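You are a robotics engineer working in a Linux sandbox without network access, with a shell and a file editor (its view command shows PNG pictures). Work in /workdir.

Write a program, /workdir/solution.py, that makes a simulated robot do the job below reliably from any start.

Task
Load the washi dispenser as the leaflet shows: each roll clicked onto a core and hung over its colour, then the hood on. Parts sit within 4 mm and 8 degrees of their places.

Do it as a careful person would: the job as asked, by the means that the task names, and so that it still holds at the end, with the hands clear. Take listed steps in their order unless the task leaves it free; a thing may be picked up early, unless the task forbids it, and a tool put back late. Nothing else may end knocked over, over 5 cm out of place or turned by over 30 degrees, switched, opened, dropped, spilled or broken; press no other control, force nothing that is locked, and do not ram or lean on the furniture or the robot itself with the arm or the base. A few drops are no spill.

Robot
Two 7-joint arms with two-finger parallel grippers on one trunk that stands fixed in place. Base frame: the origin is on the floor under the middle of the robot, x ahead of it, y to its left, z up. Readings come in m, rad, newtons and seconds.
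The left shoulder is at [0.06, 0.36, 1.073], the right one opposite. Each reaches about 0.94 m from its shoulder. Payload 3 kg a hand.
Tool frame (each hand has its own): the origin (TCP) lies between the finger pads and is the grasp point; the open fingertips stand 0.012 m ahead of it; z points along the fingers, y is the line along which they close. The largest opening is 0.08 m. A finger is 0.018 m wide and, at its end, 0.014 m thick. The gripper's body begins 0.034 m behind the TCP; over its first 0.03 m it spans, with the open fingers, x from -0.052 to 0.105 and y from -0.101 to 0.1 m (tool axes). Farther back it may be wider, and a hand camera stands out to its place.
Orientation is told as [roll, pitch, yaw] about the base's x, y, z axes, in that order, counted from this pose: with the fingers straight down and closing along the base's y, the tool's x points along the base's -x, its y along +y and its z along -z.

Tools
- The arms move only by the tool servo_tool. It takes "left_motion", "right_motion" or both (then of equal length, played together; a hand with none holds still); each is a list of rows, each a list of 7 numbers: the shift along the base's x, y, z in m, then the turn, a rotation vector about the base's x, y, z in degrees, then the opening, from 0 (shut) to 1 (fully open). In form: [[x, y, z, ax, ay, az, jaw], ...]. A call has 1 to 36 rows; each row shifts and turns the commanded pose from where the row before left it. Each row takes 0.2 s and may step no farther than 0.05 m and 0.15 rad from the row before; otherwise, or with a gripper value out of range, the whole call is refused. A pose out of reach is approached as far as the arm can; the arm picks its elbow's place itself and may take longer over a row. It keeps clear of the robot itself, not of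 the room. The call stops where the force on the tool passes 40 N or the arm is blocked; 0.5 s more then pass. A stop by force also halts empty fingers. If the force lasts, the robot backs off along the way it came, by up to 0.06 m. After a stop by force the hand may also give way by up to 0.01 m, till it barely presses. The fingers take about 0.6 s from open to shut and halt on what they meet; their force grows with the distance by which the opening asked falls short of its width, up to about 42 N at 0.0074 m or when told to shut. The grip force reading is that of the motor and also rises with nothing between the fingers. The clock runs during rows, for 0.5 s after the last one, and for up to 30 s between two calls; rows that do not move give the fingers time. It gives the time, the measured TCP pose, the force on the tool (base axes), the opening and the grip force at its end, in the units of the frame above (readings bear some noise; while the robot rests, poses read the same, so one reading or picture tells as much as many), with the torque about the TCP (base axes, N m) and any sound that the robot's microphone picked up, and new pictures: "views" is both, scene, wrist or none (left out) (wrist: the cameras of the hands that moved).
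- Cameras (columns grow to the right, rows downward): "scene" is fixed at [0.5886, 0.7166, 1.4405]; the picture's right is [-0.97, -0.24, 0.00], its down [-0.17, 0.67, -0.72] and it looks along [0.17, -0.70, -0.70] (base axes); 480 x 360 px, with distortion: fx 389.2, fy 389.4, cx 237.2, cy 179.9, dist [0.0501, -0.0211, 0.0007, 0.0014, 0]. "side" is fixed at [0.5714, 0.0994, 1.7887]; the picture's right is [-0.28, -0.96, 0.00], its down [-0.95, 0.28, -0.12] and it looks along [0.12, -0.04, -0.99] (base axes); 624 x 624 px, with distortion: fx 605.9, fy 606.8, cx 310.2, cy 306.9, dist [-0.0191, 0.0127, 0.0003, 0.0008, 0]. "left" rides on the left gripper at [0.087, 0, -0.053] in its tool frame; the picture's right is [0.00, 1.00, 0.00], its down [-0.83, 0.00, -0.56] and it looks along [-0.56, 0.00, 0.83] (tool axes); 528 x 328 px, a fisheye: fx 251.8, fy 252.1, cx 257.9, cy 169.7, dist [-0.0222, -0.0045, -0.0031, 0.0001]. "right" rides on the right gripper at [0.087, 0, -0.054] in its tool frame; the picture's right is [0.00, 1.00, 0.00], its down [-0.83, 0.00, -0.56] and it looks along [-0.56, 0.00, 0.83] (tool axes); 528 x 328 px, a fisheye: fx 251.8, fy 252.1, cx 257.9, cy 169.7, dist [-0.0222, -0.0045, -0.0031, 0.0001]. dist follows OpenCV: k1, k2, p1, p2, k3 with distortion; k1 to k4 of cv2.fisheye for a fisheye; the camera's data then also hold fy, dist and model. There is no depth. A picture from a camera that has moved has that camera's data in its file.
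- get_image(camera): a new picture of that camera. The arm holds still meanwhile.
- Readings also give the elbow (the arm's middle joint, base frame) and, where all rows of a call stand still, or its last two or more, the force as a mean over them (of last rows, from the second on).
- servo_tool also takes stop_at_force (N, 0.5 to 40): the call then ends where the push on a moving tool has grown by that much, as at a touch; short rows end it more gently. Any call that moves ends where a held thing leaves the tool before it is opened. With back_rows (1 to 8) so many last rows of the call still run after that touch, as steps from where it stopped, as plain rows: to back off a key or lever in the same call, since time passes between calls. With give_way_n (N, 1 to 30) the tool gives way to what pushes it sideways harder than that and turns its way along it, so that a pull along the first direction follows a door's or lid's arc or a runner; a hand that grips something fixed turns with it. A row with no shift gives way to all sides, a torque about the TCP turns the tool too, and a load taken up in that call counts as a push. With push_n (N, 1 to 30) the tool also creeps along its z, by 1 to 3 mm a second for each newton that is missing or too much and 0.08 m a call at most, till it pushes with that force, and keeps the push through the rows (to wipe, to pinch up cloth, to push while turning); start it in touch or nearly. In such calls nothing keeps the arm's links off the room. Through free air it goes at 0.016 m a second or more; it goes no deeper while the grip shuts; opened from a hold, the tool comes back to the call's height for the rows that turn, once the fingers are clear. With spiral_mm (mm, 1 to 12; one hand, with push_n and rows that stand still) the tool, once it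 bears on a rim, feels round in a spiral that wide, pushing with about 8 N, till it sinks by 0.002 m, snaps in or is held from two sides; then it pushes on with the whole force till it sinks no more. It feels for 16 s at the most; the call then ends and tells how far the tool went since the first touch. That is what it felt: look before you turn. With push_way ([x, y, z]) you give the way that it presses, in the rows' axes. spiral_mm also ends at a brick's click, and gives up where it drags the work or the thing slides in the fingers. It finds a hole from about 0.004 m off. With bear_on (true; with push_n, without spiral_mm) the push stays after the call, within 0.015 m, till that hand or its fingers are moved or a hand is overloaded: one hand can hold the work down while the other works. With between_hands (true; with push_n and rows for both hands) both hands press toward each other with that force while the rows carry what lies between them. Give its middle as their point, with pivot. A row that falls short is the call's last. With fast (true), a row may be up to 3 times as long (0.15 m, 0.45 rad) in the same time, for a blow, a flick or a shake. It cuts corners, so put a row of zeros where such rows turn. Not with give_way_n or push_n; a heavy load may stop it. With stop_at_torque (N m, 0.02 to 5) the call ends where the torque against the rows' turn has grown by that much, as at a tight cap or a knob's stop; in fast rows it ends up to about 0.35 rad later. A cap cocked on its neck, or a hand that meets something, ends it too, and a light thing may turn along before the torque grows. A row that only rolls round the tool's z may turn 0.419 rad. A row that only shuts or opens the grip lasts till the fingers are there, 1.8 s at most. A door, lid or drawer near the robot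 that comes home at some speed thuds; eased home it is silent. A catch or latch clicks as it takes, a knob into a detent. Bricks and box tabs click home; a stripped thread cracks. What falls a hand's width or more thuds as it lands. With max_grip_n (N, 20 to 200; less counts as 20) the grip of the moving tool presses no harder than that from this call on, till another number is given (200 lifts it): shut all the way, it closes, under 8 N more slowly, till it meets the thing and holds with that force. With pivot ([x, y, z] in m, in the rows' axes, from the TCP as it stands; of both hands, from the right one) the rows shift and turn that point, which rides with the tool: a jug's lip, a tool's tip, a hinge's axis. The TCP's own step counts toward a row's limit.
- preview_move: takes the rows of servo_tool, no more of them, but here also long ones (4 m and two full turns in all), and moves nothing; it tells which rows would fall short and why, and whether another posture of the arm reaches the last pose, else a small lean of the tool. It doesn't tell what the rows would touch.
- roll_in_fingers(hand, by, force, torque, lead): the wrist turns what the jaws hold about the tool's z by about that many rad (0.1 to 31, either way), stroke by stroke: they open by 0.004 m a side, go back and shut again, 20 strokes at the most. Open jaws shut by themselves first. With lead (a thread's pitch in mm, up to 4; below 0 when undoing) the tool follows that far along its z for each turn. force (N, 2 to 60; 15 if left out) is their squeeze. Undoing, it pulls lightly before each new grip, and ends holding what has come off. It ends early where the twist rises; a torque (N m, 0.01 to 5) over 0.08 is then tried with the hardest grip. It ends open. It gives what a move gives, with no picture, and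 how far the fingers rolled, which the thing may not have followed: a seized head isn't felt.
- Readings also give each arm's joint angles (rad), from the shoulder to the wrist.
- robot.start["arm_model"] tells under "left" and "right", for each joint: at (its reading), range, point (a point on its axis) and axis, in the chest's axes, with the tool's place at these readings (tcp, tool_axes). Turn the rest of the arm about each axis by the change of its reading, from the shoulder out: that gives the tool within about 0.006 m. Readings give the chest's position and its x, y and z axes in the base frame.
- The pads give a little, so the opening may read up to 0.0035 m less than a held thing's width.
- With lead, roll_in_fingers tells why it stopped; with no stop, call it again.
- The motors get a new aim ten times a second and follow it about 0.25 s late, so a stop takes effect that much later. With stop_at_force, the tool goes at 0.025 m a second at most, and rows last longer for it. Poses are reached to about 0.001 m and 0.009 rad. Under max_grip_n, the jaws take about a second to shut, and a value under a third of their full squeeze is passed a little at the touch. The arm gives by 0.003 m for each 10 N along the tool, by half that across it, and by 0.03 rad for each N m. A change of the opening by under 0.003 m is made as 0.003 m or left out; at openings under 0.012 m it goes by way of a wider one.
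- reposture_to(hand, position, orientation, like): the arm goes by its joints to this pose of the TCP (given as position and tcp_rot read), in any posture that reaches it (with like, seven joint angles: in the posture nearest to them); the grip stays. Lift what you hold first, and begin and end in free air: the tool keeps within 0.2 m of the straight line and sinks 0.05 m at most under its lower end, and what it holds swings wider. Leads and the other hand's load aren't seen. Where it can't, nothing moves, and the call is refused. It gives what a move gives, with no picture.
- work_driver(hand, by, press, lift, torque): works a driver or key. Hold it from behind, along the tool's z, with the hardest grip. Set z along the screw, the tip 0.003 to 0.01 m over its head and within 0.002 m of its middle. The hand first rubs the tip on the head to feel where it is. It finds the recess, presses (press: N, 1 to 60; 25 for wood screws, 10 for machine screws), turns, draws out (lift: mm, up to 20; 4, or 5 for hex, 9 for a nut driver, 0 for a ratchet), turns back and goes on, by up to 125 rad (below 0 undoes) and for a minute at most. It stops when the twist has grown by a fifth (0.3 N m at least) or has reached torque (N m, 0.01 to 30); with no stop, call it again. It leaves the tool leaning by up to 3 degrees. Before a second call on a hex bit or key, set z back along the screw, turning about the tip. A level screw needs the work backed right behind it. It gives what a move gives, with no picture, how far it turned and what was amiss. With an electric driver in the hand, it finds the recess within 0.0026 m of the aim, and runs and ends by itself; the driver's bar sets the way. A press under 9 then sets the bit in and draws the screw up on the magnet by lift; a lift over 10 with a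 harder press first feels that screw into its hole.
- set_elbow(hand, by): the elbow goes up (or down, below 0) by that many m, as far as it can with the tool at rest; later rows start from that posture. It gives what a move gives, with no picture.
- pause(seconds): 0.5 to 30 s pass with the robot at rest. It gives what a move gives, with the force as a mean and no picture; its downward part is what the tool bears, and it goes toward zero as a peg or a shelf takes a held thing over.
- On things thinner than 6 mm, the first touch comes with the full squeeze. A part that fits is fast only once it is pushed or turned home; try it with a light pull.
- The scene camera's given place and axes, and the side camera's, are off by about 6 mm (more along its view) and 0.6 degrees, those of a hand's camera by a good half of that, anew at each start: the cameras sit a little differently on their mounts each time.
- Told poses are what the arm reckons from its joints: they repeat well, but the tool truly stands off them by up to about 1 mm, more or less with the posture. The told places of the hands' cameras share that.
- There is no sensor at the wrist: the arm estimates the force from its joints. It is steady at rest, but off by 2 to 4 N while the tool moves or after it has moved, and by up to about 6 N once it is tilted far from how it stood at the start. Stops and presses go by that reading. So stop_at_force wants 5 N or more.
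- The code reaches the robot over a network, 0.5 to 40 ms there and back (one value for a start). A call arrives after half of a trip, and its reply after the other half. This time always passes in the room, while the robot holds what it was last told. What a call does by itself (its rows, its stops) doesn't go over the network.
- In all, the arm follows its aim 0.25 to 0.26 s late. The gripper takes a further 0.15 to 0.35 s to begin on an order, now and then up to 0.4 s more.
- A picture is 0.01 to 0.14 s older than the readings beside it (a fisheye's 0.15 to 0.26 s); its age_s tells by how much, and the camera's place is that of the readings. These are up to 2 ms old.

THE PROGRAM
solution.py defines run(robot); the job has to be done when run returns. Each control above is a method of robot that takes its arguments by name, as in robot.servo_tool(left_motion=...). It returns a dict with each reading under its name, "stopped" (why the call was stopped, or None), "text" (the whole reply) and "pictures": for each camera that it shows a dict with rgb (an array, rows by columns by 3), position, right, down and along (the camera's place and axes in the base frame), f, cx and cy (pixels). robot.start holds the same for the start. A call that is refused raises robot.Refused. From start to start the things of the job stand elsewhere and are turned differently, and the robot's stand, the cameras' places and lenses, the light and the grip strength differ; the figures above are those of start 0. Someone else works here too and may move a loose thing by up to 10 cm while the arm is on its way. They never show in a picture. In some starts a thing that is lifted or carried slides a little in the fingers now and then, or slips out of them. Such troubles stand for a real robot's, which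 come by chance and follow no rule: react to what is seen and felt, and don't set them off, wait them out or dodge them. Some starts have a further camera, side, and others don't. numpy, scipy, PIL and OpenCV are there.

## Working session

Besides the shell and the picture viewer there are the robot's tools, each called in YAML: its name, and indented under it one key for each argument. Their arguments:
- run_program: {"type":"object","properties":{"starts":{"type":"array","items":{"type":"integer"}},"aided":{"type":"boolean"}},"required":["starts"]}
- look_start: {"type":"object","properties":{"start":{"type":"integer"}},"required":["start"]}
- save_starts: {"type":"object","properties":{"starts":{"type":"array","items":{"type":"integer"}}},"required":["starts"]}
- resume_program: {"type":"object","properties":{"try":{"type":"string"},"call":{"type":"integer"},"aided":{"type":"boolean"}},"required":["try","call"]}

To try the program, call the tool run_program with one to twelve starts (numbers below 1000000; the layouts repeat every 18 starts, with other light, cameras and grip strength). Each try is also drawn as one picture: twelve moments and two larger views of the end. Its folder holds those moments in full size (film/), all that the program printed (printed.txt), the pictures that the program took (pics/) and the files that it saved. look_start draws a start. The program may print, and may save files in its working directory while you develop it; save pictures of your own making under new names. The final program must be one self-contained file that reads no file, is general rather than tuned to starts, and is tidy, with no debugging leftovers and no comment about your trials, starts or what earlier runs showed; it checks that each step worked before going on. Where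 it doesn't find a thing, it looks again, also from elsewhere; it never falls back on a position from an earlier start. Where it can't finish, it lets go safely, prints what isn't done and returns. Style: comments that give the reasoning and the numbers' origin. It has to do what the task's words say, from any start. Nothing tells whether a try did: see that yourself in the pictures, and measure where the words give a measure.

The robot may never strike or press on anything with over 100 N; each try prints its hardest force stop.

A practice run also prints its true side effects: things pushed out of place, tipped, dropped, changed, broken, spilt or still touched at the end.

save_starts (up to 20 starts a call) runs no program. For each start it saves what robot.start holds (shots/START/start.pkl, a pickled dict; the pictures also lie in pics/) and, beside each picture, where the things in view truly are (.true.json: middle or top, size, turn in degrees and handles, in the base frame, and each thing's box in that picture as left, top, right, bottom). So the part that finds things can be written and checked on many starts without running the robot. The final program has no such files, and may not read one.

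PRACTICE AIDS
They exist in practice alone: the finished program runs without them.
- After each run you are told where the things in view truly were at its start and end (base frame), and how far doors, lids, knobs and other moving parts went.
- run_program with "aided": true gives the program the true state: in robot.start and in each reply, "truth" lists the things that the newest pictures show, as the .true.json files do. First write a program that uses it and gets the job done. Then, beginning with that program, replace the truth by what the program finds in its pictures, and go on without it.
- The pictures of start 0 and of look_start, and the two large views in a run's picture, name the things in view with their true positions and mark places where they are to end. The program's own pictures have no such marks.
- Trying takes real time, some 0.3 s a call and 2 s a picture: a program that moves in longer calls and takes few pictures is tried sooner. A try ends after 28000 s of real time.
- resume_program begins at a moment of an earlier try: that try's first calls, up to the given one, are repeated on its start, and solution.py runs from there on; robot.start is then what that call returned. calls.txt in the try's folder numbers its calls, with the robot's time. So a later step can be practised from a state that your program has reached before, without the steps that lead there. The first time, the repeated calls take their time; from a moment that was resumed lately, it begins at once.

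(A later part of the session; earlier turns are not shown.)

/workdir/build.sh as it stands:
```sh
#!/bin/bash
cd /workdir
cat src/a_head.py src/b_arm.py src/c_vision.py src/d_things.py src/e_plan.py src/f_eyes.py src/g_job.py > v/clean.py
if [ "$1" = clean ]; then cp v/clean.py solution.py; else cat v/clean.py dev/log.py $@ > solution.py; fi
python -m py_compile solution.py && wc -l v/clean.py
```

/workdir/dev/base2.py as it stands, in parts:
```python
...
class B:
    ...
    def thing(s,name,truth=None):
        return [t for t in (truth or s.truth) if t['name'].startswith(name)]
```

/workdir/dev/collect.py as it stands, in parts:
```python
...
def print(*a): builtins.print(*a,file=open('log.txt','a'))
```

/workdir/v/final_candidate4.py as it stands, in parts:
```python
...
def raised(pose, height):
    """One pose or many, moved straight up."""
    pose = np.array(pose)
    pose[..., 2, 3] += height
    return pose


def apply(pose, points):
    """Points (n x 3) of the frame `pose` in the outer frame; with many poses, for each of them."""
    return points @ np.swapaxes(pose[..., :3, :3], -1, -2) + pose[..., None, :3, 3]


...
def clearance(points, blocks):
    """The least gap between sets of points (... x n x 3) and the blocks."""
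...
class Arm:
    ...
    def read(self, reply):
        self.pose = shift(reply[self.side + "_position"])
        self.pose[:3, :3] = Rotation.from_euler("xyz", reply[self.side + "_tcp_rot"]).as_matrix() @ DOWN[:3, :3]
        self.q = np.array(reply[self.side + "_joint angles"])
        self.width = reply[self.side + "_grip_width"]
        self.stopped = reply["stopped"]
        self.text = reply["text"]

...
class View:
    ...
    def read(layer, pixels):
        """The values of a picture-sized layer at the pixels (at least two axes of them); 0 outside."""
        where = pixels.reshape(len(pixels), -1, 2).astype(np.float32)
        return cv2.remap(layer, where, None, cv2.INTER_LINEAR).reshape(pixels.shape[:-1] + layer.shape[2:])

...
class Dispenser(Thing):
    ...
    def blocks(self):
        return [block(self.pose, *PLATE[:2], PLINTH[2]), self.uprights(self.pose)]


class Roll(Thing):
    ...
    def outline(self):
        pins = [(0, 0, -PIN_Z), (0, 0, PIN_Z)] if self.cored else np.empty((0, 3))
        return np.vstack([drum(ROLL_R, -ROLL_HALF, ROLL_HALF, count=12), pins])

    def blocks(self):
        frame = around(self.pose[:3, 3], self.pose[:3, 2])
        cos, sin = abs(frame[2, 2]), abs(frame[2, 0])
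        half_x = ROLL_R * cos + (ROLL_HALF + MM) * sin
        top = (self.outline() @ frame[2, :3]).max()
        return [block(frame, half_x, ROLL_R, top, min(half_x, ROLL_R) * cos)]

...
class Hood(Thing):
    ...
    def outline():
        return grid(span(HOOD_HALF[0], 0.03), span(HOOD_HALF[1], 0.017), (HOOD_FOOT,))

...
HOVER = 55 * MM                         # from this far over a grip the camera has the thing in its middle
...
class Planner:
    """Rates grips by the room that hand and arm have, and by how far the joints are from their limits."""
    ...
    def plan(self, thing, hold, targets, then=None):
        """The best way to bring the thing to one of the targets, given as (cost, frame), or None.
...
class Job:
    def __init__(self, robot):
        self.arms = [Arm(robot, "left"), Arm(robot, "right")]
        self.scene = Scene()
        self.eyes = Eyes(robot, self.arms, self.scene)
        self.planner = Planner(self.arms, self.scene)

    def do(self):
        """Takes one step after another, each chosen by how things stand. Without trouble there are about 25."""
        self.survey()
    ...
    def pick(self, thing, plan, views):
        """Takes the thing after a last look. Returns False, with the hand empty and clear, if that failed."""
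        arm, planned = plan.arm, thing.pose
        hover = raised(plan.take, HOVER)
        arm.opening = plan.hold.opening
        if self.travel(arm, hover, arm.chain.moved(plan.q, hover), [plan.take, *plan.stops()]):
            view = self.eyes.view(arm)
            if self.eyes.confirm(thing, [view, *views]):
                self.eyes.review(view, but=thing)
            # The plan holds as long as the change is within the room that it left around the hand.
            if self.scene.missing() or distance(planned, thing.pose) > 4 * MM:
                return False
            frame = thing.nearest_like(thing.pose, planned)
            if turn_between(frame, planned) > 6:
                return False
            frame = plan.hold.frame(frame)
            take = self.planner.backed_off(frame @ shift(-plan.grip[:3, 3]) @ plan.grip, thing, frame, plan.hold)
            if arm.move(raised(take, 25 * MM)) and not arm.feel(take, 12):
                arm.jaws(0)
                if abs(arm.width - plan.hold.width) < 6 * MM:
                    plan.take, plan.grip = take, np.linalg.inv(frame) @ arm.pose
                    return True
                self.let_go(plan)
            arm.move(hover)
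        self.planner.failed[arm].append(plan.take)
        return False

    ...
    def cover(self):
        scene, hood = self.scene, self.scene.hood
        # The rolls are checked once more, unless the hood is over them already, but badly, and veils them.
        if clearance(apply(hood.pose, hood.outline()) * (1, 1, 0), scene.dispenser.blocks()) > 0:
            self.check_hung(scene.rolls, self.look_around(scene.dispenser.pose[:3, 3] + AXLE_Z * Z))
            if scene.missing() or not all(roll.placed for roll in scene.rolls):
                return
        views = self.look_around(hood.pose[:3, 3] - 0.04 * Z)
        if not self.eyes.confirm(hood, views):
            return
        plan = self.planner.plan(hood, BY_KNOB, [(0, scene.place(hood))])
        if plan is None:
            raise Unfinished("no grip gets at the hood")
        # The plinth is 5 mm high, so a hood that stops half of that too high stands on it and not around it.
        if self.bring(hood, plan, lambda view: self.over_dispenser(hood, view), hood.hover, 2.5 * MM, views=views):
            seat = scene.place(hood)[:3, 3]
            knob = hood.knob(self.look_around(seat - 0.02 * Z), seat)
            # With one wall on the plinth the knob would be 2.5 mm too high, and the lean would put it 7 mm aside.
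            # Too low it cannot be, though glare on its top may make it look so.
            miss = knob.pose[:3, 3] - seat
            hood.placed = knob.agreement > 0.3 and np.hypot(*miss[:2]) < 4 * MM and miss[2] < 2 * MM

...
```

```bash
cd /workdir; mkdir -p v/bak10 && cp src/*.py v/bak10/ && python - <<'E'
p='src/g_job.py'
s=open(p).read()
def rep(a,b):
    global s
    assert s.count(a)==1,a
    s=s.replace(a,b)
rep("""        self.planner = Planner(self.arms, self.scene)

""","""        self.planner = Planner(self.arms, self.scene)
        self.handled = True     # whether a hand has been at work since the rolls were last checked all together

""")
rep("""        arm, planned = plan.arm, thing.pose
        hover = raised(plan.take, HOVER)
""","""        arm, planned = plan.arm, thing.pose
        self.handled = True
        hover = raised(plan.take, HOVER)
""")
rep("""        # The rolls are checked once more, unless the hood is over them already, but badly, and veils them.
        if clearance(apply(hood.pose, hood.outline()) * (1, 1, 0), scene.dispenser.blocks()) > 0:
""","""        # The rolls are checked once more, unless the hood is over them already, but badly, and veils them. A roll
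        # that these views leave in doubt gets a look of its own, and that look stands until something is handled.
        if self.handled and clearance(apply(hood.pose, hood.outline()) * (1, 1, 0), scene.dispenser.blocks()) > 0:
            self.handled = False
""")
open(p,'w').write(s)
E
./build.sh clean; diff v/final_candidate4.py solution.py; awk 'length>120' solution.py | wc -l; cp solution.py v/final_candidate5.py; cat sum.sh; ls dev
```

```text
1781 v/clean.py
1356a1357
>         self.handled = True     # whether a hand has been at work since the rolls were last checked all together
1507a1509
>         self.handled = True
1738,1739c1740,1743
<         # The rolls are checked once more, unless the hood is over them already, but badly, and veils them.
<         if clearance(apply(hood.pose, hood.outline()) * (1, 1, 0), scene.dispenser.blocks()) > 0:
---
>         # The rolls are checked once more, unless the hood is over them already, but badly, and veils them. A roll
>         # that these views leave in doubt gets a look of its own, and that look stands until something is handled.
>         if self.handled and clearance(apply(hood.pose, hood.outline()) * (1, 1, 0), scene.dispenser.blocks()) > 0:
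>             self.handled = False
0
#!/bin/bash
# summary of the runs with that number
for d in $(ls -dv /workdir/runs/$1_*); do echo "== $(basename $d) $(tail -1 $d/log.txt | cut -c1-100) | replans $(grep -c 'pick failed' $d/log.txt) refusals $(grep -c '!! reposture' $d/log.txt) | $(grep knob $d/log.txt | tr -s ' \n' ' ')"; grep -n -E '!!!|left the tool' $d/log.txt | cut -c1-${2:-170} | head -${3:-12}; done
base.py
base2.py
cam.py
collect.py
colstat.py
e1.py
e2.py
e3.py
e4.py
ed.py
eyes_true.py
fit1.py
force.py
he0.npy
kin.py
log.py
mock.py
mont.py
obs.py
r3008.py
r5a.py
r5b.py
rect0.py
resume5.py
stress.py
stress_disp.py
stress_hood.py
stress_way.py
vis.py
vis2.py
zoom.py
```

run_program:
  starts: [7017,8000,8001,8002,8003,8004,8005,8006,8007,8008,8009,8010]

```text
start 7017: the program ran to its end; ended at 682 s after 357 calls; force stops 0; side effects: none; picture: runs/051_start7017/film.png
truly, at the start (base frame, m): tape core middle [0.59, 0.24, 0.79], turned 90.0 degrees; tape core middle [0.59, 0.318, 0.79], turned 90.0 degrees; tape core middle [0.59, 0.396, 0.79], turned 90.0 degrees; tape core middle [0.68, 0.24, 0.79], turned 90.0 degrees; tape core middle [0.68, 0.318, 0.79], turned 90.0 degrees; tape core middle [0.68, 0.396, 0.79], turned 90.0 degrees; dust hood middle [0.537, 0.088, 0.788], turned 99.0 degrees; red washi roll middle [0.788, -0.089, 0.756], turned 92.0 degrees; orange washi roll middle [0.841, -0.191, 0.747], turned 99.0 degrees; yellow washi roll middle [0.531, -0.251, 0.756], turned 46.0 degrees; green washi roll middle [0.68, -0.246, 0.756], turned 90.0 degrees; blue washi roll middle [0.67, -0.158, 0.756], turned -50.0 degrees; purple washi roll middle [0.611, -0.082, 0.756], turned -118.0 degrees; washi dispenser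 middle [0.64, 0.075, 0.772], turned -90.0 degrees; loading board middle [0.64, 0.075, 0.76], turned -90.0 degrees
truly, at the end (base frame, m): tape core middle [0.639, 0.121, 0.786], turned -180.0 degrees; tape core middle [0.639, 0.09, 0.786], turned 0.0 degrees; tape core middle [0.639, -0.003, 0.786], turned 180.0 degrees; tape core middle [0.639, 0.152, 0.786], turned -180.0 degrees; tape core middle [0.639, 0.06, 0.786], turned 180.0 degrees; tape core middle [0.639, 0.028, 0.786], turned 180.0 degrees; dust hood middle [0.638, 0.075, 0.795], turned 90.0 degrees; red washi roll middle [0.639, 0.152, 0.786], turned -180.0 degrees; orange washi roll middle [0.639, 0.121, 0.786], turned -180.0 degrees; yellow washi roll middle [0.639, 0.09, 0.786], turned 0.0 degrees; green washi roll middle [0.639, 0.06, 0.786], turned 180.0 degrees; blue washi roll middle [0.639, 0.028, 0.786], turned 0.0 degrees; purple washi roll middle [0.639, -0.003, 0.786], turned 0.0 degrees

start 8000: the program ran to its end; ended at 799 s after 410 calls; force stops 0; side effects: none; picture: runs/051_start8000/film.png
truly, at the start (base frame, m): tape core middle [0.54, 0.14, 0.79], turned 90.0 degrees; tape core middle [0.54, 0.218, 0.79], turned 90.0 degrees; tape core middle [0.54, 0.296, 0.79], turned 90.0 degrees; tape core middle [0.63, 0.14, 0.79], turned 90.0 degrees; tape core middle [0.63, 0.218, 0.79], turned 90.0 degrees; tape core middle [0.63, 0.296, 0.79], turned 90.0 degrees; dust hood middle [0.742, -0.34, 0.785], turned 77.0 degrees; red washi roll middle [0.444, -0.36, 0.756], turned -149.0 degrees; orange washi roll middle [0.498, -0.027, 0.756], turned -34.0 degrees; yellow washi roll middle [0.757, -0.073, 0.753], turned 64.0 degrees; green washi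 roll middle [0.63, -0.346, 0.756], turned 90.0 degrees; blue washi roll middle [0.717, -0.187, 0.756], turned 11.0 degrees; purple washi roll middle [0.67, 0.062, 0.756], turned -178.0 degrees; washi dispenser middle [0.59, -0.025, 0.772], turned -90.0 degrees; loading board middle [0.59, -0.025, 0.76], turned -90.0 degrees; dispenser leaflet middle [0.913, -0.059, 0.873], turned -88.0 degrees
truly, at the end (base frame, m): tape core middle [0.59, 0.051, 0.786], turned -180.0 degrees; tape core middle [0.591, -0.009, 0.786], turned -179.0 degrees; tape core middle [0.591, -0.072, 0.786], turned 0.0 degrees; tape core middle [0.591, 0.02, 0.786], turned -180.0 degrees; tape core middle [0.591, -0.042, 0.786], turned 0.0 degrees; tape core middle [0.591, -0.103, 0.786], turned 0.0 degrees; dust hood middle [0.591, -0.026, 0.795], turned 91.0 degrees; red washi roll middle [0.59, 0.051, 0.786], turned 0.0 degrees; orange washi roll middle [0.591, 0.02, 0.786], turned 0.0 degrees; yellow washi roll middle [0.591, -0.009, 0.786], turned -179.0 degrees; green washi roll middle [0.591, -0.042, 0.786], turned -180.0 degrees; blue washi roll middle [0.591, -0.072, 0.786], turned 0.0 degrees; purple washi roll middle [0.591, -0.103, 0.786], turned 0.0 degrees

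start 8001: the program ran to its end; ended at 708 s after 374 calls; force stops 0; side effects: none; picture: runs/051_start8001/film.png
truly, at the start (base frame, m): tape core middle [0.59, 0.14, 0.79], turned 90.0 degrees; tape core middle [0.59, 0.218, 0.79], turned 90.0 degrees; tape core middle [0.59, 0.296, 0.79], turned 90.0 degrees; tape core middle [0.68, 0.14, 0.79], turned 90.0 degrees; tape core middle [0.68, 0.218, 0.79], turned 90.0 degrees; tape core middle [0.68, 0.296, 0.79], turned 90.0 degrees; dust hood middle [0.778, 0.17, 0.788], turned -96.0 degrees; red washi roll middle [0.523, -0.091, 0.756], turned -132.0 degrees; orange washi roll middle [0.781, -0.027, 0.756], turned -7.0 degrees; yellow washi roll middle [0.638, -0.275, 0.756], turned 24.0 degrees; green washi roll middle [0.68, -0.346, 0.756], turned 90.0 degrees; blue washi roll middle [0.492, -0.193, 0.756], turned -178.0 degrees; purple washi roll middle [0.762, -0.092, 0.756], turned 82.0 degrees; washi dispenser middle [0.64, -0.025, 0.772], turned -90.0 degrees; loading board middle [0.64, -0.025, 0.76], turned -90.0 degrees
truly, at the end (base frame, m): tape core middle [0.64, 0.052, 0.786], turned 0.0 degrees; tape core middle [0.64, 0.021, 0.786], turned 0.0 degrees; tape core middle [0.64, -0.042, 0.786], turned 0.0 degrees; tape core middle [0.64, -0.01, 0.786], turned 0.0 degrees; tape core middle [0.64, -0.103, 0.786], turned 0.0 degrees; tape core middle [0.64, -0.072, 0.786], turned 180.0 degrees; dust hood middle [0.64, -0.025, 0.795], turned -90.0 degrees; red washi roll middle [0.64, 0.052, 0.786], turned 180.0 degrees; orange washi roll middle [0.64, 0.021, 0.786], turned -180.0 degrees; yellow washi roll middle [0.64, -0.01, 0.786], turned 0.0 degrees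; green washi roll middle [0.64, -0.042, 0.786], turned 0.0 degrees; blue washi roll middle [0.64, -0.072, 0.786], turned 180.0 degrees; purple washi roll middle [0.64, -0.103, 0.786], turned 0.0 degrees

start 8002: the program ran to its end; ended at 900 s after 443 calls; force stops 0; side effects: none; picture: runs/051_start8002/film.png
truly, at the start (base frame, m): tape core middle [0.59, 0.24, 0.79], turned 90.0 degrees; tape core middle [0.59, 0.318, 0.79], turned 90.0 degrees; tape core middle [0.59, 0.396, 0.79], turned 90.0 degrees; tape core middle [0.68, 0.24, 0.79], turned 90.0 degrees; tape core middle [0.68, 0.318, 0.79], turned 90.0 degrees; tape core middle [0.68, 0.396, 0.79], turned 90.0 degrees; dust hood middle [0.491, 0.003, 0.788], turned -75.0 degrees; red washi roll middle [0.792, 0.154, 0.756], turned 180.0 degrees; orange washi roll middle [0.741, -0.113, 0.756], turned -170.0 degrees; yellow washi roll middle [0.665, -0.165, 0.756], turned 139.0 degrees; green washi roll middle [0.68, -0.246, 0.756], turned 90.0 degrees; blue washi roll middle [0.554, -0.172, 0.756], turned 116.0 degrees; purple washi roll middle [0.827, -0.017, 0.747], turned 86.0 degrees; washi dispenser middle [0.64, 0.075, 0.772], turned -90.0 degrees; loading board middle [0.64, 0.075, 0.76], turned -90.0 degrees
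truly, at the end (base frame, m): tape core middle [0.639, 0.152, 0.786], turned 0.0 degrees; tape core middle [0.673, -0.03, 0.768], turned 100.0 degrees; tape core middle [0.64, -0.002, 0.786], turned -180.0 degrees; tape core middle [0.64, 0.122, 0.786], turned 0.0 degrees; tape core middle [0.64, 0.06, 0.786], turned 0.0 degrees; tape core middle [0.64, 0.029, 0.786], turned -180.0 degrees; dust hood middle [0.518, -0.146, 0.788], turned -90.0 degrees; red washi roll middle [0.639, 0.152, 0.786], turned 0.0 degrees; orange washi roll middle [0.64, 0.122, 0.786], turned 180.0 degrees; yellow washi roll middle [0.673, -0.03, 0.768], turned -16.0 degrees; green washi roll middle [0.64, 0.06, 0.786], turned 0.0 degrees; blue washi roll middle [0.64, 0.029, 0.786], turned -180.0 degrees; purple washi roll middle [0.64, -0.002, 0.786], turned -180.0 degrees
Not finished: no grip gets at the yellow roll. Not in place: yellow roll, hood.

start 8003: the program ran to its end; ended at 700 s after 377 calls; force stops 0; side effects: none; picture: runs/051_start8003/film.png
truly, at the start (base frame, m): tape core middle [0.59, 0.24, 0.79], turned 90.0 degrees; tape core middle [0.59, 0.318, 0.79], turned 90.0 degrees; tape core middle [0.59, 0.396, 0.79], turned 90.0 degrees; tape core middle [0.68, 0.24, 0.79], turned 90.0 degrees; tape core middle [0.68, 0.318, 0.79], turned 90.0 degrees; tape core middle [0.68, 0.396, 0.79], turned 90.0 degrees; dust hood middle [0.775, 0.171, 0.788], turned 76.0 degrees; red washi roll middle [0.511, 0.095, 0.756], turned 119.0 degrees; orange washi roll middle [0.762, -0.092, 0.756], turned 99.0 degrees; yellow washi roll middle [0.542, -0.219, 0.756], turned 80.0 degrees; green washi roll middle [0.68, -0.246, 0.756], turned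 90.0 degrees; blue washi roll middle [0.553, 0.022, 0.756], turned 23.0 degrees; purple washi roll middle [0.497, -0.089, 0.756], turned 45.0 degrees; washi dispenser middle [0.64, 0.075, 0.772], turned -90.0 degrees; loading board middle [0.64, 0.075, 0.76], turned -90.0 degrees
truly, at the end (base frame, m): tape core middle [0.64, 0.153, 0.786], turned 0.0 degrees; tape core middle [0.64, 0.122, 0.786], turned 0.0 degrees; tape core middle [0.639, -0.003, 0.786], turned 180.0 degrees; tape core middle [0.639, 0.091, 0.786], turned 0.0 degrees; tape core middle [0.639, 0.06, 0.786], turned 0.0 degrees; tape core middle [0.639, 0.029, 0.786], turned 180.0 degrees; dust hood middle [0.64, 0.075, 0.795], turned 90.0 degrees; red washi roll middle [0.64, 0.153, 0.786], turned 0.0 degrees; orange washi roll middle [0.64, 0.122, 0.786], turned 0.0 degrees; yellow washi roll middle [0.639, 0.091, 0.786], turned 0.0 degrees; green washi roll middle [0.639, 0.06, 0.786], turned 180.0 degrees; blue washi roll middle [0.639, 0.029, 0.786], turned 0.0 degrees; purple washi roll middle [0.639, -0.003, 0.786], turned 180.0 degrees

start 8004: the program ran to its end; ended at 717 s after 387 calls; force stops 0; side effects: none; picture: runs/051_start8004/film.png
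truly, at the start (base frame, m): tape core middle [0.54, 0.19, 0.79], turned 90.0 degrees; tape core middle [0.54, 0.268, 0.79], turned 90.0 degrees; tape core middle [0.54, 0.346, 0.79], turned 90.0 degrees; tape core middle [0.63, 0.19, 0.79], turned 90.0 degrees; tape core middle [0.63, 0.268, 0.79], turned 90.0 degrees; tape core middle [0.63, 0.346, 0.79], turned 90.0 degrees; dust hood middle [0.7, 0.025, 0.788], turned -90.0 degrees; red washi roll middle [0.467, -0.034, 0.756], turned 53.0 degrees; orange washi roll middle [0.538, -0.431, 0.747], turned 141.0 degrees; yellow washi roll middle [0.717, -0.151, 0.756], turned -110.0 degrees; green washi roll middle [0.63, -0.296, 0.756], turned 90.0 degrees; blue washi roll middle [0.462, -0.159, 0.756], turned 152.0 degrees; purple washi roll middle [0.493, -0.245, 0.756], turned -100.0 degrees; washi dispenser middle [0.59, 0.025, 0.772], turned -90.0 degrees; loading board middle [0.59, 0.025, 0.76], turned -90.0 degrees
truly, at the end (base frame, m): tape core middle [0.589, 0.101, 0.786], turned 0.0 degrees; tape core middle [0.589, 0.04, 0.786], turned 0.0 degrees; tape core middle [0.589, -0.023, 0.786], turned 0.0 degrees; tape core middle [0.589, 0.07, 0.786], turned 0.0 degrees; tape core middle [0.589, 0.009, 0.786], turned 0.0 degrees; tape core middle [0.589, -0.054, 0.786], turned -180.0 degrees; dust hood middle [0.59, 0.024, 0.795], turned -90.0 degrees; red washi roll middle [0.589, 0.101, 0.786], turned 0.0 degrees; orange washi roll middle [0.589, 0.07, 0.786], turned -180.0 degrees; yellow washi roll middle [0.589, 0.04, 0.786], turned -180.0 degrees; green washi roll middle [0.589, 0.009, 0.786], turned 0.0 degrees; blue washi roll middle [0.589, -0.023, 0.786], turned 0.0 degrees; purple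 washi roll middle [0.589, -0.054, 0.786], turned 0.0 degrees

start 8005: the program ran to its end; ended at 655 s after 341 calls; force stops 0; side effects: none; picture: runs/051_start8005/film.png
truly, at the start (base frame, m): tape core middle [0.49, 0.14, 0.79], turned 90.0 degrees; tape core middle [0.49, 0.218, 0.79], turned 90.0 degrees; tape core middle [0.49, 0.296, 0.79], turned 90.0 degrees; tape core middle [0.58, 0.14, 0.79], turned 90.0 degrees; tape core middle [0.58, 0.218, 0.79], turned 90.0 degrees; tape core middle [0.58, 0.296, 0.79], turned 90.0 degrees; dust hood middle [0.734, -0.112, 0.784], turned 89.0 degrees; red washi roll middle [0.505, -0.299, 0.756], turned 141.0 degrees; orange washi roll middle [0.453, 0.058, 0.756], turned 56.0 degrees; yellow washi roll middle [0.399, -0.195, 0.756], turned -151.0 degrees; green washi roll middle [0.58, -0.346, 0.756], turned 90.0 degrees; blue washi roll middle [0.401, -0.379, 0.756], turned 123.0 degrees; purple washi roll middle [0.616, -0.444, 0.747], turned -38.0 degrees; washi dispenser middle [0.54, -0.025, 0.772], turned -90.0 degrees; loading board middle [0.54, -0.025, 0.76], turned -90.0 degrees; dispenser leaflet middle [0.929, 0.001, 0.873], turned -82.0 degrees
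truly, at the end (base frame, m): tape core middle [0.54, 0.022, 0.786], turned -180.0 degrees; tape core middle [0.54, -0.009, 0.786], turned 0.0 degrees; tape core middle [0.54, -0.072, 0.786], turned 0.0 degrees; tape core middle [0.54, 0.052, 0.786], turned 180.0 degrees; tape core middle [0.54, -0.041, 0.786], turned 0.0 degrees; tape core middle [0.54, -0.103, 0.786], turned 180.0 degrees; dust hood middle [0.541, -0.025, 0.795], turned 90.0 degrees; red washi roll middle [0.54, 0.052, 0.786], turned 0.0 degrees; orange washi roll middle [0.54, 0.022, 0.786], turned -180.0 degrees; yellow washi roll middle [0.54, -0.009, 0.786], turned -180.0 degrees; green washi roll middle [0.54, -0.041, 0.786], turned 0.0 degrees; blue washi roll middle [0.54, -0.072, 0.786], turned 0.0 degrees; purple washi roll middle [0.54, -0.103, 0.786], turned 0.0 degrees

start 8006: the program ran to its end; ended at 871 s after 426 calls; force stops 0; side effects: none; picture: runs/051_start8006/film.png
truly, at the start (base frame, m): tape core middle [0.69, 0.19, 0.79], turned 90.0 degrees; tape core middle [0.69, 0.268, 0.79], turned 90.0 degrees; tape core middle [0.69, 0.346, 0.79], turned 90.0 degrees; tape core middle [0.78, 0.19, 0.79], turned 90.0 degrees; tape core middle [0.78, 0.268, 0.79], turned 90.0 degrees; tape core middle [0.78, 0.346, 0.79], turned 90.0 degrees; dust hood middle [0.6, 0.019, 0.788], turned 99.0 degrees; red washi roll middle [0.811, -0.125, 0.756], turned 177.0 degrees; orange washi roll middle [0.72, -0.234, 0.756], turned -90.0 degrees; yellow washi roll middle [0.87, -0.257, 0.756], turned -128.0 degrees; green washi roll middle [0.78, -0.296, 0.756], turned 90.0 degrees; blue washi roll middle [0.627, -0.395, 0.747], turned -36.0 degrees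; purple washi roll middle [0.649, -0.308, 0.756], turned 67.0 degrees; washi dispenser middle [0.74, 0.025, 0.772], turned -90.0 degrees
truly, at the end (base frame, m): tape core middle [0.74, 0.103, 0.786], turned 0.0 degrees; tape core middle [0.74, 0.042, 0.786], turned 0.0 degrees; tape core middle [0.74, -0.051, 0.786], turned 180.0 degrees; tape core middle [0.74, 0.072, 0.786], turned 0.0 degrees; tape core middle [0.74, 0.01, 0.786], turned 0.0 degrees; tape core middle [0.74, -0.02, 0.786], turned -180.0 degrees; dust hood middle [0.74, 0.026, 0.795], turned 90.0 degrees; red washi roll middle [0.74, 0.103, 0.786], turned 180.0 degrees; orange washi roll middle [0.74, 0.072, 0.786], turned 180.0 degrees; yellow washi roll middle [0.74, 0.042, 0.786], turned 180.0 degrees; green washi roll middle [0.74, 0.01, 0.786], turned 180.0 degrees; blue washi roll middle [0.74, -0.02, 0.786], turned 0.0 degrees; purple washi roll middle [0.74, -0.051, 0.786], turned 180.0 degrees

start 8007: the program ran to its end; ended at 625 s after 332 calls; force stops 0; side effects: none; picture: runs/051_start8007/film.png
truly, at the start (base frame, m): tape core middle [0.59, 0.24, 0.79], turned 90.0 degrees; tape core middle [0.59, 0.318, 0.79], turned 90.0 degrees; tape core middle [0.59, 0.396, 0.79], turned 90.0 degrees; tape core middle [0.68, 0.24, 0.79], turned 90.0 degrees; tape core middle [0.68, 0.318, 0.79], turned 90.0 degrees; tape core middle [0.68, 0.396, 0.79], turned 90.0 degrees; dust hood middle [0.537, 0.088, 0.788], turned 99.0 degrees; red washi roll middle [0.788, -0.089, 0.756], turned 92.0 degrees; orange washi roll middle [0.841, -0.191, 0.747], turned 99.0 degrees; yellow washi roll middle [0.531, -0.251, 0.756], turned 46.0 degrees; green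 washi roll middle [0.68, -0.246, 0.756], turned 90.0 degrees; blue washi roll middle [0.67, -0.158, 0.756], turned -50.0 degrees; purple washi roll middle [0.611, -0.082, 0.756], turned -118.0 degrees; washi dispenser middle [0.64, 0.075, 0.772], turned -90.0 degrees; loading board middle [0.64, 0.075, 0.76], turned -90.0 degrees
truly, at the end (base frame, m): tape core middle [0.64, 0.121, 0.786], turned -179.0 degrees; tape core middle [0.641, 0.09, 0.786], turned 1.0 degrees; tape core middle [0.642, -0.003, 0.786], turned -180.0 degrees; tape core middle [0.64, 0.152, 0.786], turned -179.0 degrees; tape core middle [0.641, 0.059, 0.786], turned 1.0 degrees; tape core middle [0.641, 0.028, 0.786], turned -180.0 degrees; dust hood middle [0.641, 0.075, 0.795], turned 91.0 degrees; red washi roll middle [0.64, 0.152, 0.786], turned -179.0 degrees; orange washi roll middle [0.64, 0.121, 0.786], turned -179.0 degrees; yellow washi roll middle [0.641, 0.09, 0.786], turned 1.0 degrees; green washi roll middle [0.641, 0.059, 0.786], turned -179.0 degrees; blue washi roll middle [0.641, 0.028, 0.786], turned 0.0 degrees; purple washi roll middle [0.642, -0.003, 0.786], turned 0.0 degrees

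start 8008: the program ran to its end; ended at 693 s after 369 calls; force stops 0; side effects: none; picture: runs/051_start8008/film.png
truly, at the start (base frame, m): tape core middle [0.59, 0.24, 0.79], turned 90.0 degrees; tape core middle [0.59, 0.318, 0.79], turned 90.0 degrees; tape core middle [0.59, 0.396, 0.79], turned 90.0 degrees; tape core middle [0.68, 0.24, 0.79], turned 90.0 degrees; tape core middle [0.68, 0.318, 0.79], turned 90.0 degrees; tape core middle [0.68, 0.396, 0.79], turned 90.0 degrees; dust hood middle [0.81, 0.159, 0.787], turned -112.0 degrees; red washi roll middle [0.803, -0.003, 0.754], turned 77.0 degrees; orange washi roll middle [0.549, 0.209, 0.756], turned -84.0 degrees; yellow washi roll middle [0.537, 0.061, 0.756], turned 174.0 degrees; green washi roll middle [0.68, -0.246, 0.756], turned 90.0 degrees; blue washi roll middle [0.509, -0.145, 0.756], turned 134.0 degrees; purple washi roll middle [0.496, -0.029, 0.756], turned 82.0 degrees; washi dispenser middle [0.64, 0.075, 0.772], turned -90.0 degrees; loading board middle [0.64, 0.075, 0.76], turned -90.0 degrees
truly, at the end (base frame, m): tape core middle [0.64, 0.153, 0.786], turned 0.0 degrees; tape core middle [0.64, 0.091, 0.786], turned 0.0 degrees; tape core middle [0.64, -0.003, 0.786], turned -180.0 degrees; tape core middle [0.639, 0.122, 0.786], turned 0.0 degrees; tape core middle [0.64, 0.06, 0.786], turned 0.0 degrees; tape core middle [0.639, 0.029, 0.786], turned -179.0 degrees; dust hood middle [0.639, 0.076, 0.795], turned -90.0 degrees; red washi roll middle [0.64, 0.153, 0.786], turned 0.0 degrees; orange washi roll middle [0.639, 0.122, 0.786], turned -180.0 degrees; yellow washi roll middle [0.64, 0.091, 0.786], turned 0.0 degrees; green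 washi roll middle [0.64, 0.06, 0.786], turned 0.0 degrees; blue washi roll middle [0.639, 0.029, 0.786], turned -179.0 degrees; purple washi roll middle [0.64, -0.003, 0.786], turned -180.0 degrees

start 8009: the program ran to its end; ended at 756 s after 408 calls; force stops 1, the hardest at 40 N; side effects: none; picture: runs/051_start8009/film.png
truly, at the start (base frame, m): tape core middle [0.64, 0.24, 0.79], turned 90.0 degrees; tape core middle [0.64, 0.318, 0.79], turned 90.0 degrees; tape core middle [0.64, 0.396, 0.79], turned 90.0 degrees; tape core middle [0.73, 0.24, 0.79], turned 90.0 degrees; tape core middle [0.73, 0.318, 0.79], turned 90.0 degrees; tape core middle [0.73, 0.396, 0.79], turned 90.0 degrees; dust hood middle [0.836, 0.072, 0.788], turned -111.0 degrees; red washi roll middle [0.596, 0.05, 0.756], turned -34.0 degrees; orange washi roll middle [0.571, 0.191, 0.756], turned 10.0 degrees; yellow washi roll middle [0.706, -0.351, 0.747], turned -23.0 degrees; green washi roll middle [0.73, -0.246, 0.756], turned 90.0 degrees; blue washi roll middle [0.837, -0.313, 0.747], turned -152.0 degrees; purple washi roll middle [0.804, -0.091, 0.756], turned -65.0 degrees; washi dispenser middle [0.69, 0.075, 0.772], turned -90.0 degrees; loading board middle [0.69, 0.075, 0.76], turned -90.0 degrees
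truly, at the end (base frame, m): tape core middle [0.689, 0.152, 0.786], turned 0.0 degrees; tape core middle [0.69, 0.091, 0.786], turned 0.0 degrees; tape core middle [0.69, -0.002, 0.786], turned -180.0 degrees; tape core middle [0.689, 0.122, 0.786], turned 0.0 degrees; tape core middle [0.69, 0.06, 0.786], turned 0.0 degrees; tape core middle [0.689, 0.029, 0.786], turned -180.0 degrees; dust hood middle [0.689, 0.075, 0.795], turned -89.0 degrees; red washi roll middle [0.689, 0.152, 0.786], turned 180.0 degrees; orange washi roll middle [0.689, 0.122, 0.786], turned 0.0 degrees; yellow washi roll middle [0.69, 0.091, 0.786], turned 180.0 degrees; green washi roll middle [0.69, 0.06, 0.786], turned 0.0 degrees; blue washi roll middle [0.689, 0.029, 0.786], turned -180.0 degrees; purple washi roll middle [0.69, -0.002, 0.786], turned 0.0 degrees

start 8010: the program ran to its end; ended at 826 s after 443 calls; force stops 0; side effects: none; picture: runs/051_start8010/film.png
truly, at the start (base frame, m): tape core middle [0.69, 0.24, 0.79], turned 90.0 degrees; tape core middle [0.69, 0.318, 0.79], turned 90.0 degrees; tape core middle [0.69, 0.396, 0.79], turned 90.0 degrees; tape core middle [0.78, 0.24, 0.79], turned 90.0 degrees; tape core middle [0.78, 0.318, 0.79], turned 90.0 degrees; tape core middle [0.78, 0.396, 0.79], turned 90.0 degrees; dust hood middle [0.878, 0.101, 0.788], turned 58.0 degrees; red washi roll middle [0.855, -0.088, 0.756], turned 124.0 degrees; orange washi roll middle [0.674, -0.352, 0.747], turned -109.0 degrees; yellow washi roll middle [0.776, -0.146, 0.756], turned -117.0 degrees; green washi roll middle [0.78, -0.246, 0.756], turned 90.0 degrees; blue washi roll middle [0.598, -0.209, 0.756], turned -77.0 degrees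; purple washi roll middle [0.64, -0.013, 0.756], turned 176.0 degrees; washi dispenser middle [0.74, 0.075, 0.772], turned -90.0 degrees; loading board middle [0.74, 0.075, 0.76], turned -90.0 degrees
truly, at the end (base frame, m): tape core middle [0.739, 0.153, 0.786], turned 0.0 degrees; tape core middle [0.74, 0.091, 0.786], turned -180.0 degrees; tape core middle [0.74, -0.002, 0.786], turned -180.0 degrees; tape core middle [0.74, 0.122, 0.786], turned 0.0 degrees; tape core middle [0.74, 0.059, 0.786], turned 0.0 degrees; tape core middle [0.74, 0.029, 0.786], turned -180.0 degrees; dust hood middle [0.74, 0.075, 0.795], turned 91.0 degrees; red washi roll middle [0.739, 0.153, 0.786], turned 0.0 degrees; orange washi roll middle [0.74, 0.122, 0.786], turned 0.0 degrees; yellow washi roll middle [0.74, 0.091, 0.786], turned 0.0 degrees; green washi roll middle [0.74, 0.059, 0.786], turned -180.0 degrees; blue washi roll middle [0.74, 0.029, 0.786], turned 0.0 degrees; purple washi roll middle [0.74, -0.002, 0.786], turned -180.0 degrees
```

```bash
cd /workdir; ls runs/051_start8002 runs/051_start8002/film; cat runs/051_start8002/printed.txt; cut -c1-170 runs/051_start8002/calls.txt | grep -n -i -E "left the|thud|stop" | head -40; for d in runs/051_*; do echo $d $(grep -c "left the tool" $d/calls.txt) $(grep -c -i thud $d/calls.txt); done; head -5 runs/051_start8002/calls.txt
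```

```text
runs/051_start8002:
calls.txt
film
film.png
pics
printed.txt
solution.py

runs/051_start8002/film:
00_0s.png
01_41s.png
02_72s.png
03_113s.png
04_143s.png
05_227s.png
06_288s.png
07_399s.png
08_493s.png
09_688s.png
10_809s.png
11_900s.png
Not finished: no grip gets at the yellow roll. Not in place: yellow roll, hood.
runs/051_start7017 0 0
runs/051_start8000 0 0
runs/051_start8001 0 0
runs/051_start8002 0 0
runs/051_start8003 0 0
runs/051_start8004 0 0
runs/051_start8005 0 0
runs/051_start8006 0 0
runs/051_start8007 0 0
runs/051_start8008 0 0
runs/051_start8009 0 0
runs/051_start8010 0 0
1 1.8 s servo_tool
2 3.7 s servo_tool
3 3.7 s get_image
4 3.8 s get_image
5 8.7 s servo_tool
```

View /workdir/runs/051_start8002/film.png

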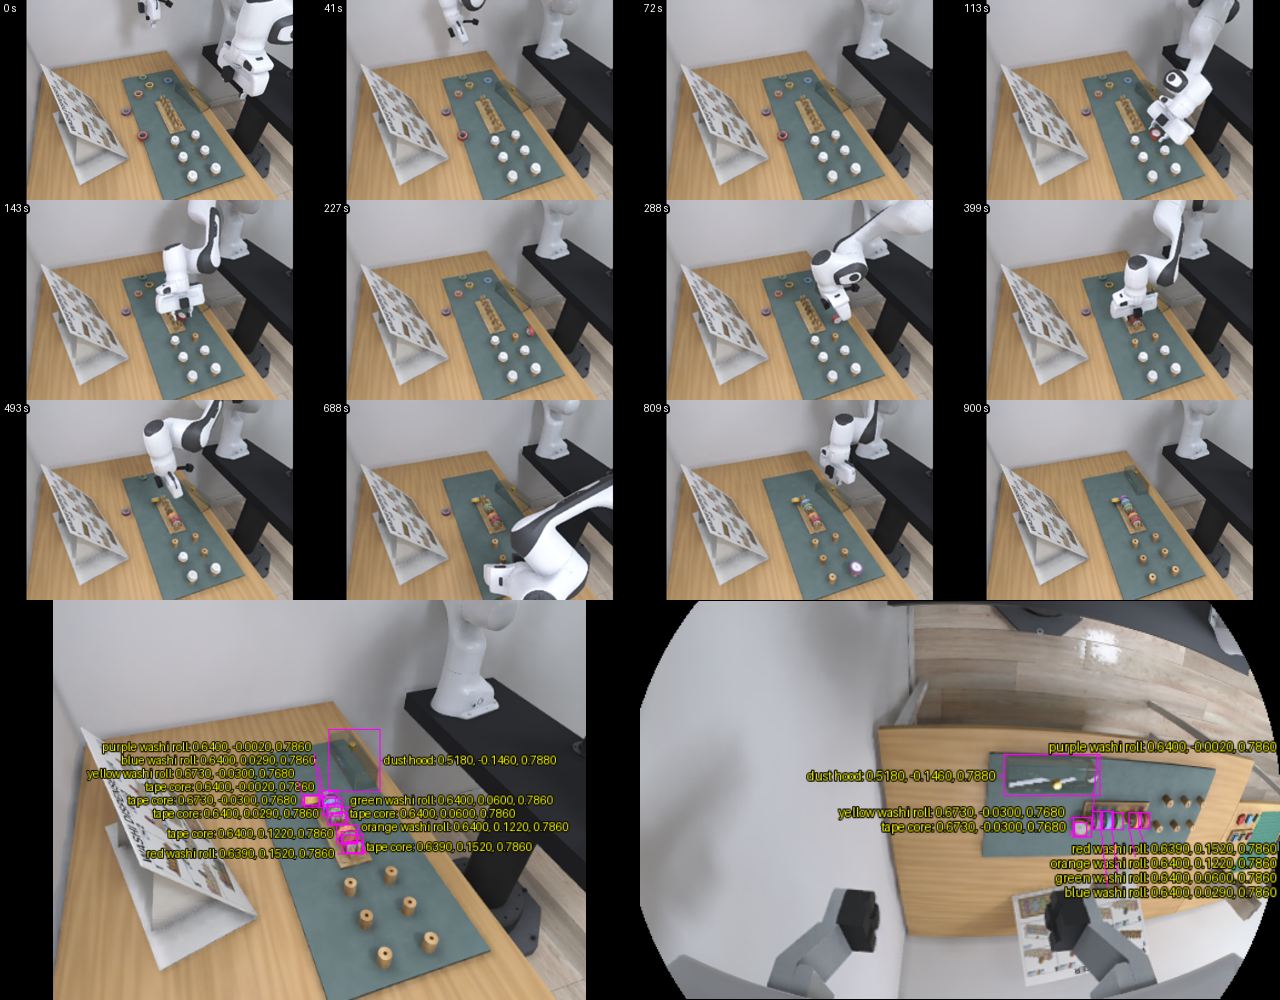

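```bash
cd /workdir; ls runs/051_start8002/pics/*.png | wc -l; python - <<'E'
import glob,json,os
from PIL import Image, ImageDraw
fs=sorted(f for f in glob.glob('runs/051_start8002/pics/*.png') if 'left' in f or 'right' in f)
print([os.path.basename(f) for f in fs])
print(open(fs[30][:-4]+'.json').read()[:600])
E
cat dev/mont.py
```

```text
86
['000_left.png', '000_right.png', '003_left.png', '004_right.png', '010_left.png', '012_left.png', '015_left.png', '017_left.png', '020_left.png', '022_left.png', '030_right.png', '032_right.png', '035_right.png', '037_right.png', '040_right.png', '042_right.png', '051_left.png', '057_left.png', '073_right.png', '079_right.png', '090_right.png', '102_right.png', '104_right.png', '106_right.png', '109_right.png', '114_right.png', '123_right.png', '129_right.png', '139_left.png', '141_left.png', '152_left.png', '154_left.png', '156_left.png', '159_left.png', '164_left.png', '176_right.png', '182_right.png', '188_right.png', '195_left.png', '201_left.png', '210_left.png', '216_left.png', '228_right.png', '233_right.png', '240_right.png', '246_left.png', '253_left.png', '267_right.png', '272_right.png', '282_right.png', '292_right.png', '294_right.png', '296_right.png', '298_right.png', '301_right.png', '310_right.png', '312_right.png', '314_right.png', '321_left.png', '326_left.png', '338_left.png', '343_left.png', '354_right.png', '360_right.png', '366_right.png', '372_left.png', '375_left.png', '381_left.png', '391_left.png', '396_left.png', '405_right.png', '411_right.png', '417_right.png', '423_left.png', '428_left.png', '439_left.png', '441_left.png', '446_right.png', '451_right.png', '462_left.png', '469_left.png', '480_right.png', '485_right.png', '491_right.png']
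{"position": [0.5362, 0.1658, 0.9886], "right": [0.0051, 1.0, 0.0036], "down": [0.9441, -0.0061, 0.3297], "along": [0.3297, 0.0017, -0.9441], "f": 251.8, "cx": 257.9, "cy": 169.7, "fy": 252.1, "dist": [-0.0222, -0.0045, -0.0031, 0.0001], "model": "fisheye", "age_s": 0.222}
import sys,pickle,cv2,numpy as np
out=sys.argv[1]; sc=float(sys.argv[2]); cols=int(sys.argv[3]); ims=[]
for f in sys.argv[4:]:
    crop=None
    if ':' in f: f,c=f.split(':'); crop=list(map(int,c.split(',')))
    im=pickle.load(open(f,'rb'))['pic']['rgb'][...,::-1] if f.endswith('pkl') else cv2.imread(f)
    if crop: im=im[crop[1]:crop[3],crop[0]:crop[2]]
    im=cv2.resize(np.ascontiguousarray(im),None,fx=sc,fy=sc,interpolation=cv2.INTER_CUBIC if sc>1 else cv2.INTER_AREA)
    cv2.putText(im,f.split('/')[-1][:-4],(4,14),0,0.5,(255,0,255),1)
    ims.append(im)
H=max(i.shape[0] for i in ims); W=max(i.shape[1] for i in ims)
ims=[np.pad(i,((0,H-i.shape[0]),(0,W-i.shape[1]),(0,0))) for i in ims]
while len(ims)%cols: ims.append(ims[0]*0)
cv2.imwrite(out,np.vstack([np.hstack(ims[i:i+cols]) for i in range(0,len(ims),cols)]))
```

```bash
cd /workdir; python - <<'E'
from PIL import Image, ImageDraw
import glob
ds=sorted(glob.glob('runs/051_start*'))
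W,H=400,300
M=Image.new('RGB',(4*W,3*H))
for i,d in enumerate(ds):
    im=Image.open(sorted(glob.glob(d+'/film/*.png'))[-1]).convert('RGB').resize((W,H))
    ImageDraw.Draw(im).text((4,4),d[-4:],fill=(255,0,0))
    M.paste(im,(i%4*W,i//4*H))
M.save('v/ends051.png')
E
```

```text
(no output)
```

View /workdir/v/ends051.png

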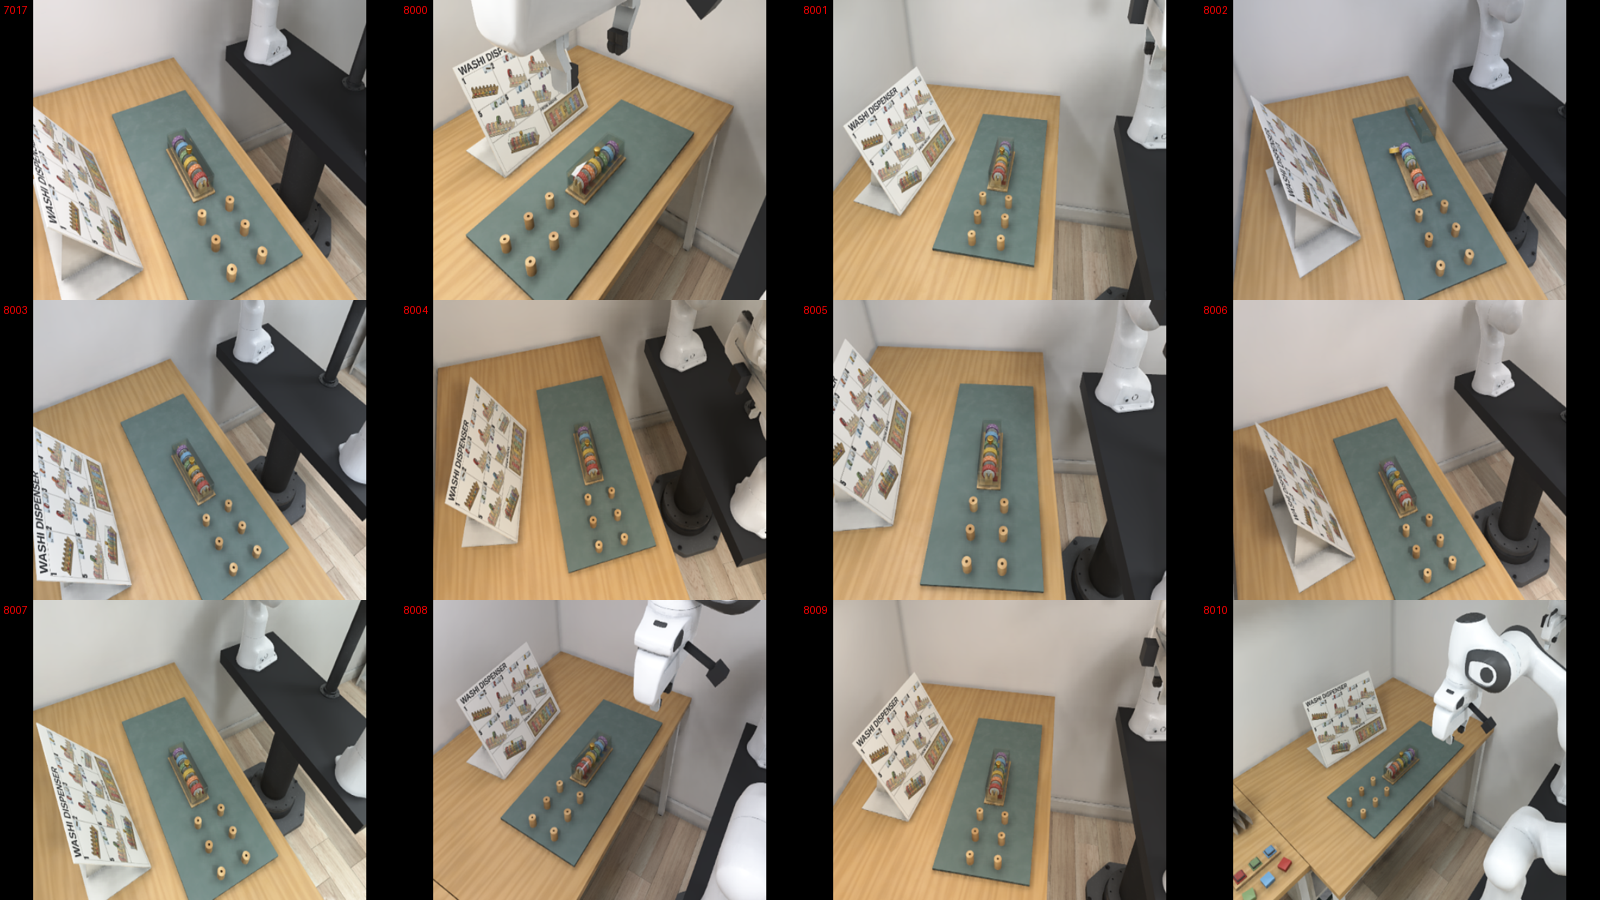

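```bash
cd /workdir; P=runs/051_start8002/pics; python dev/mont.py v/m8002.png 0.75 4 $P/073_right.png $P/079_right.png $P/090_right.png $P/104_right.png $P/267_right.png $P/272_right.png $P/282_right.png $P/292_right.png $P/296_right.png $P/298_right.png $P/301_right.png $P/310_right.png $P/312_right.png $P/314_right.png $P/439_left.png $P/441_left.png
```

```text
(no output)
```

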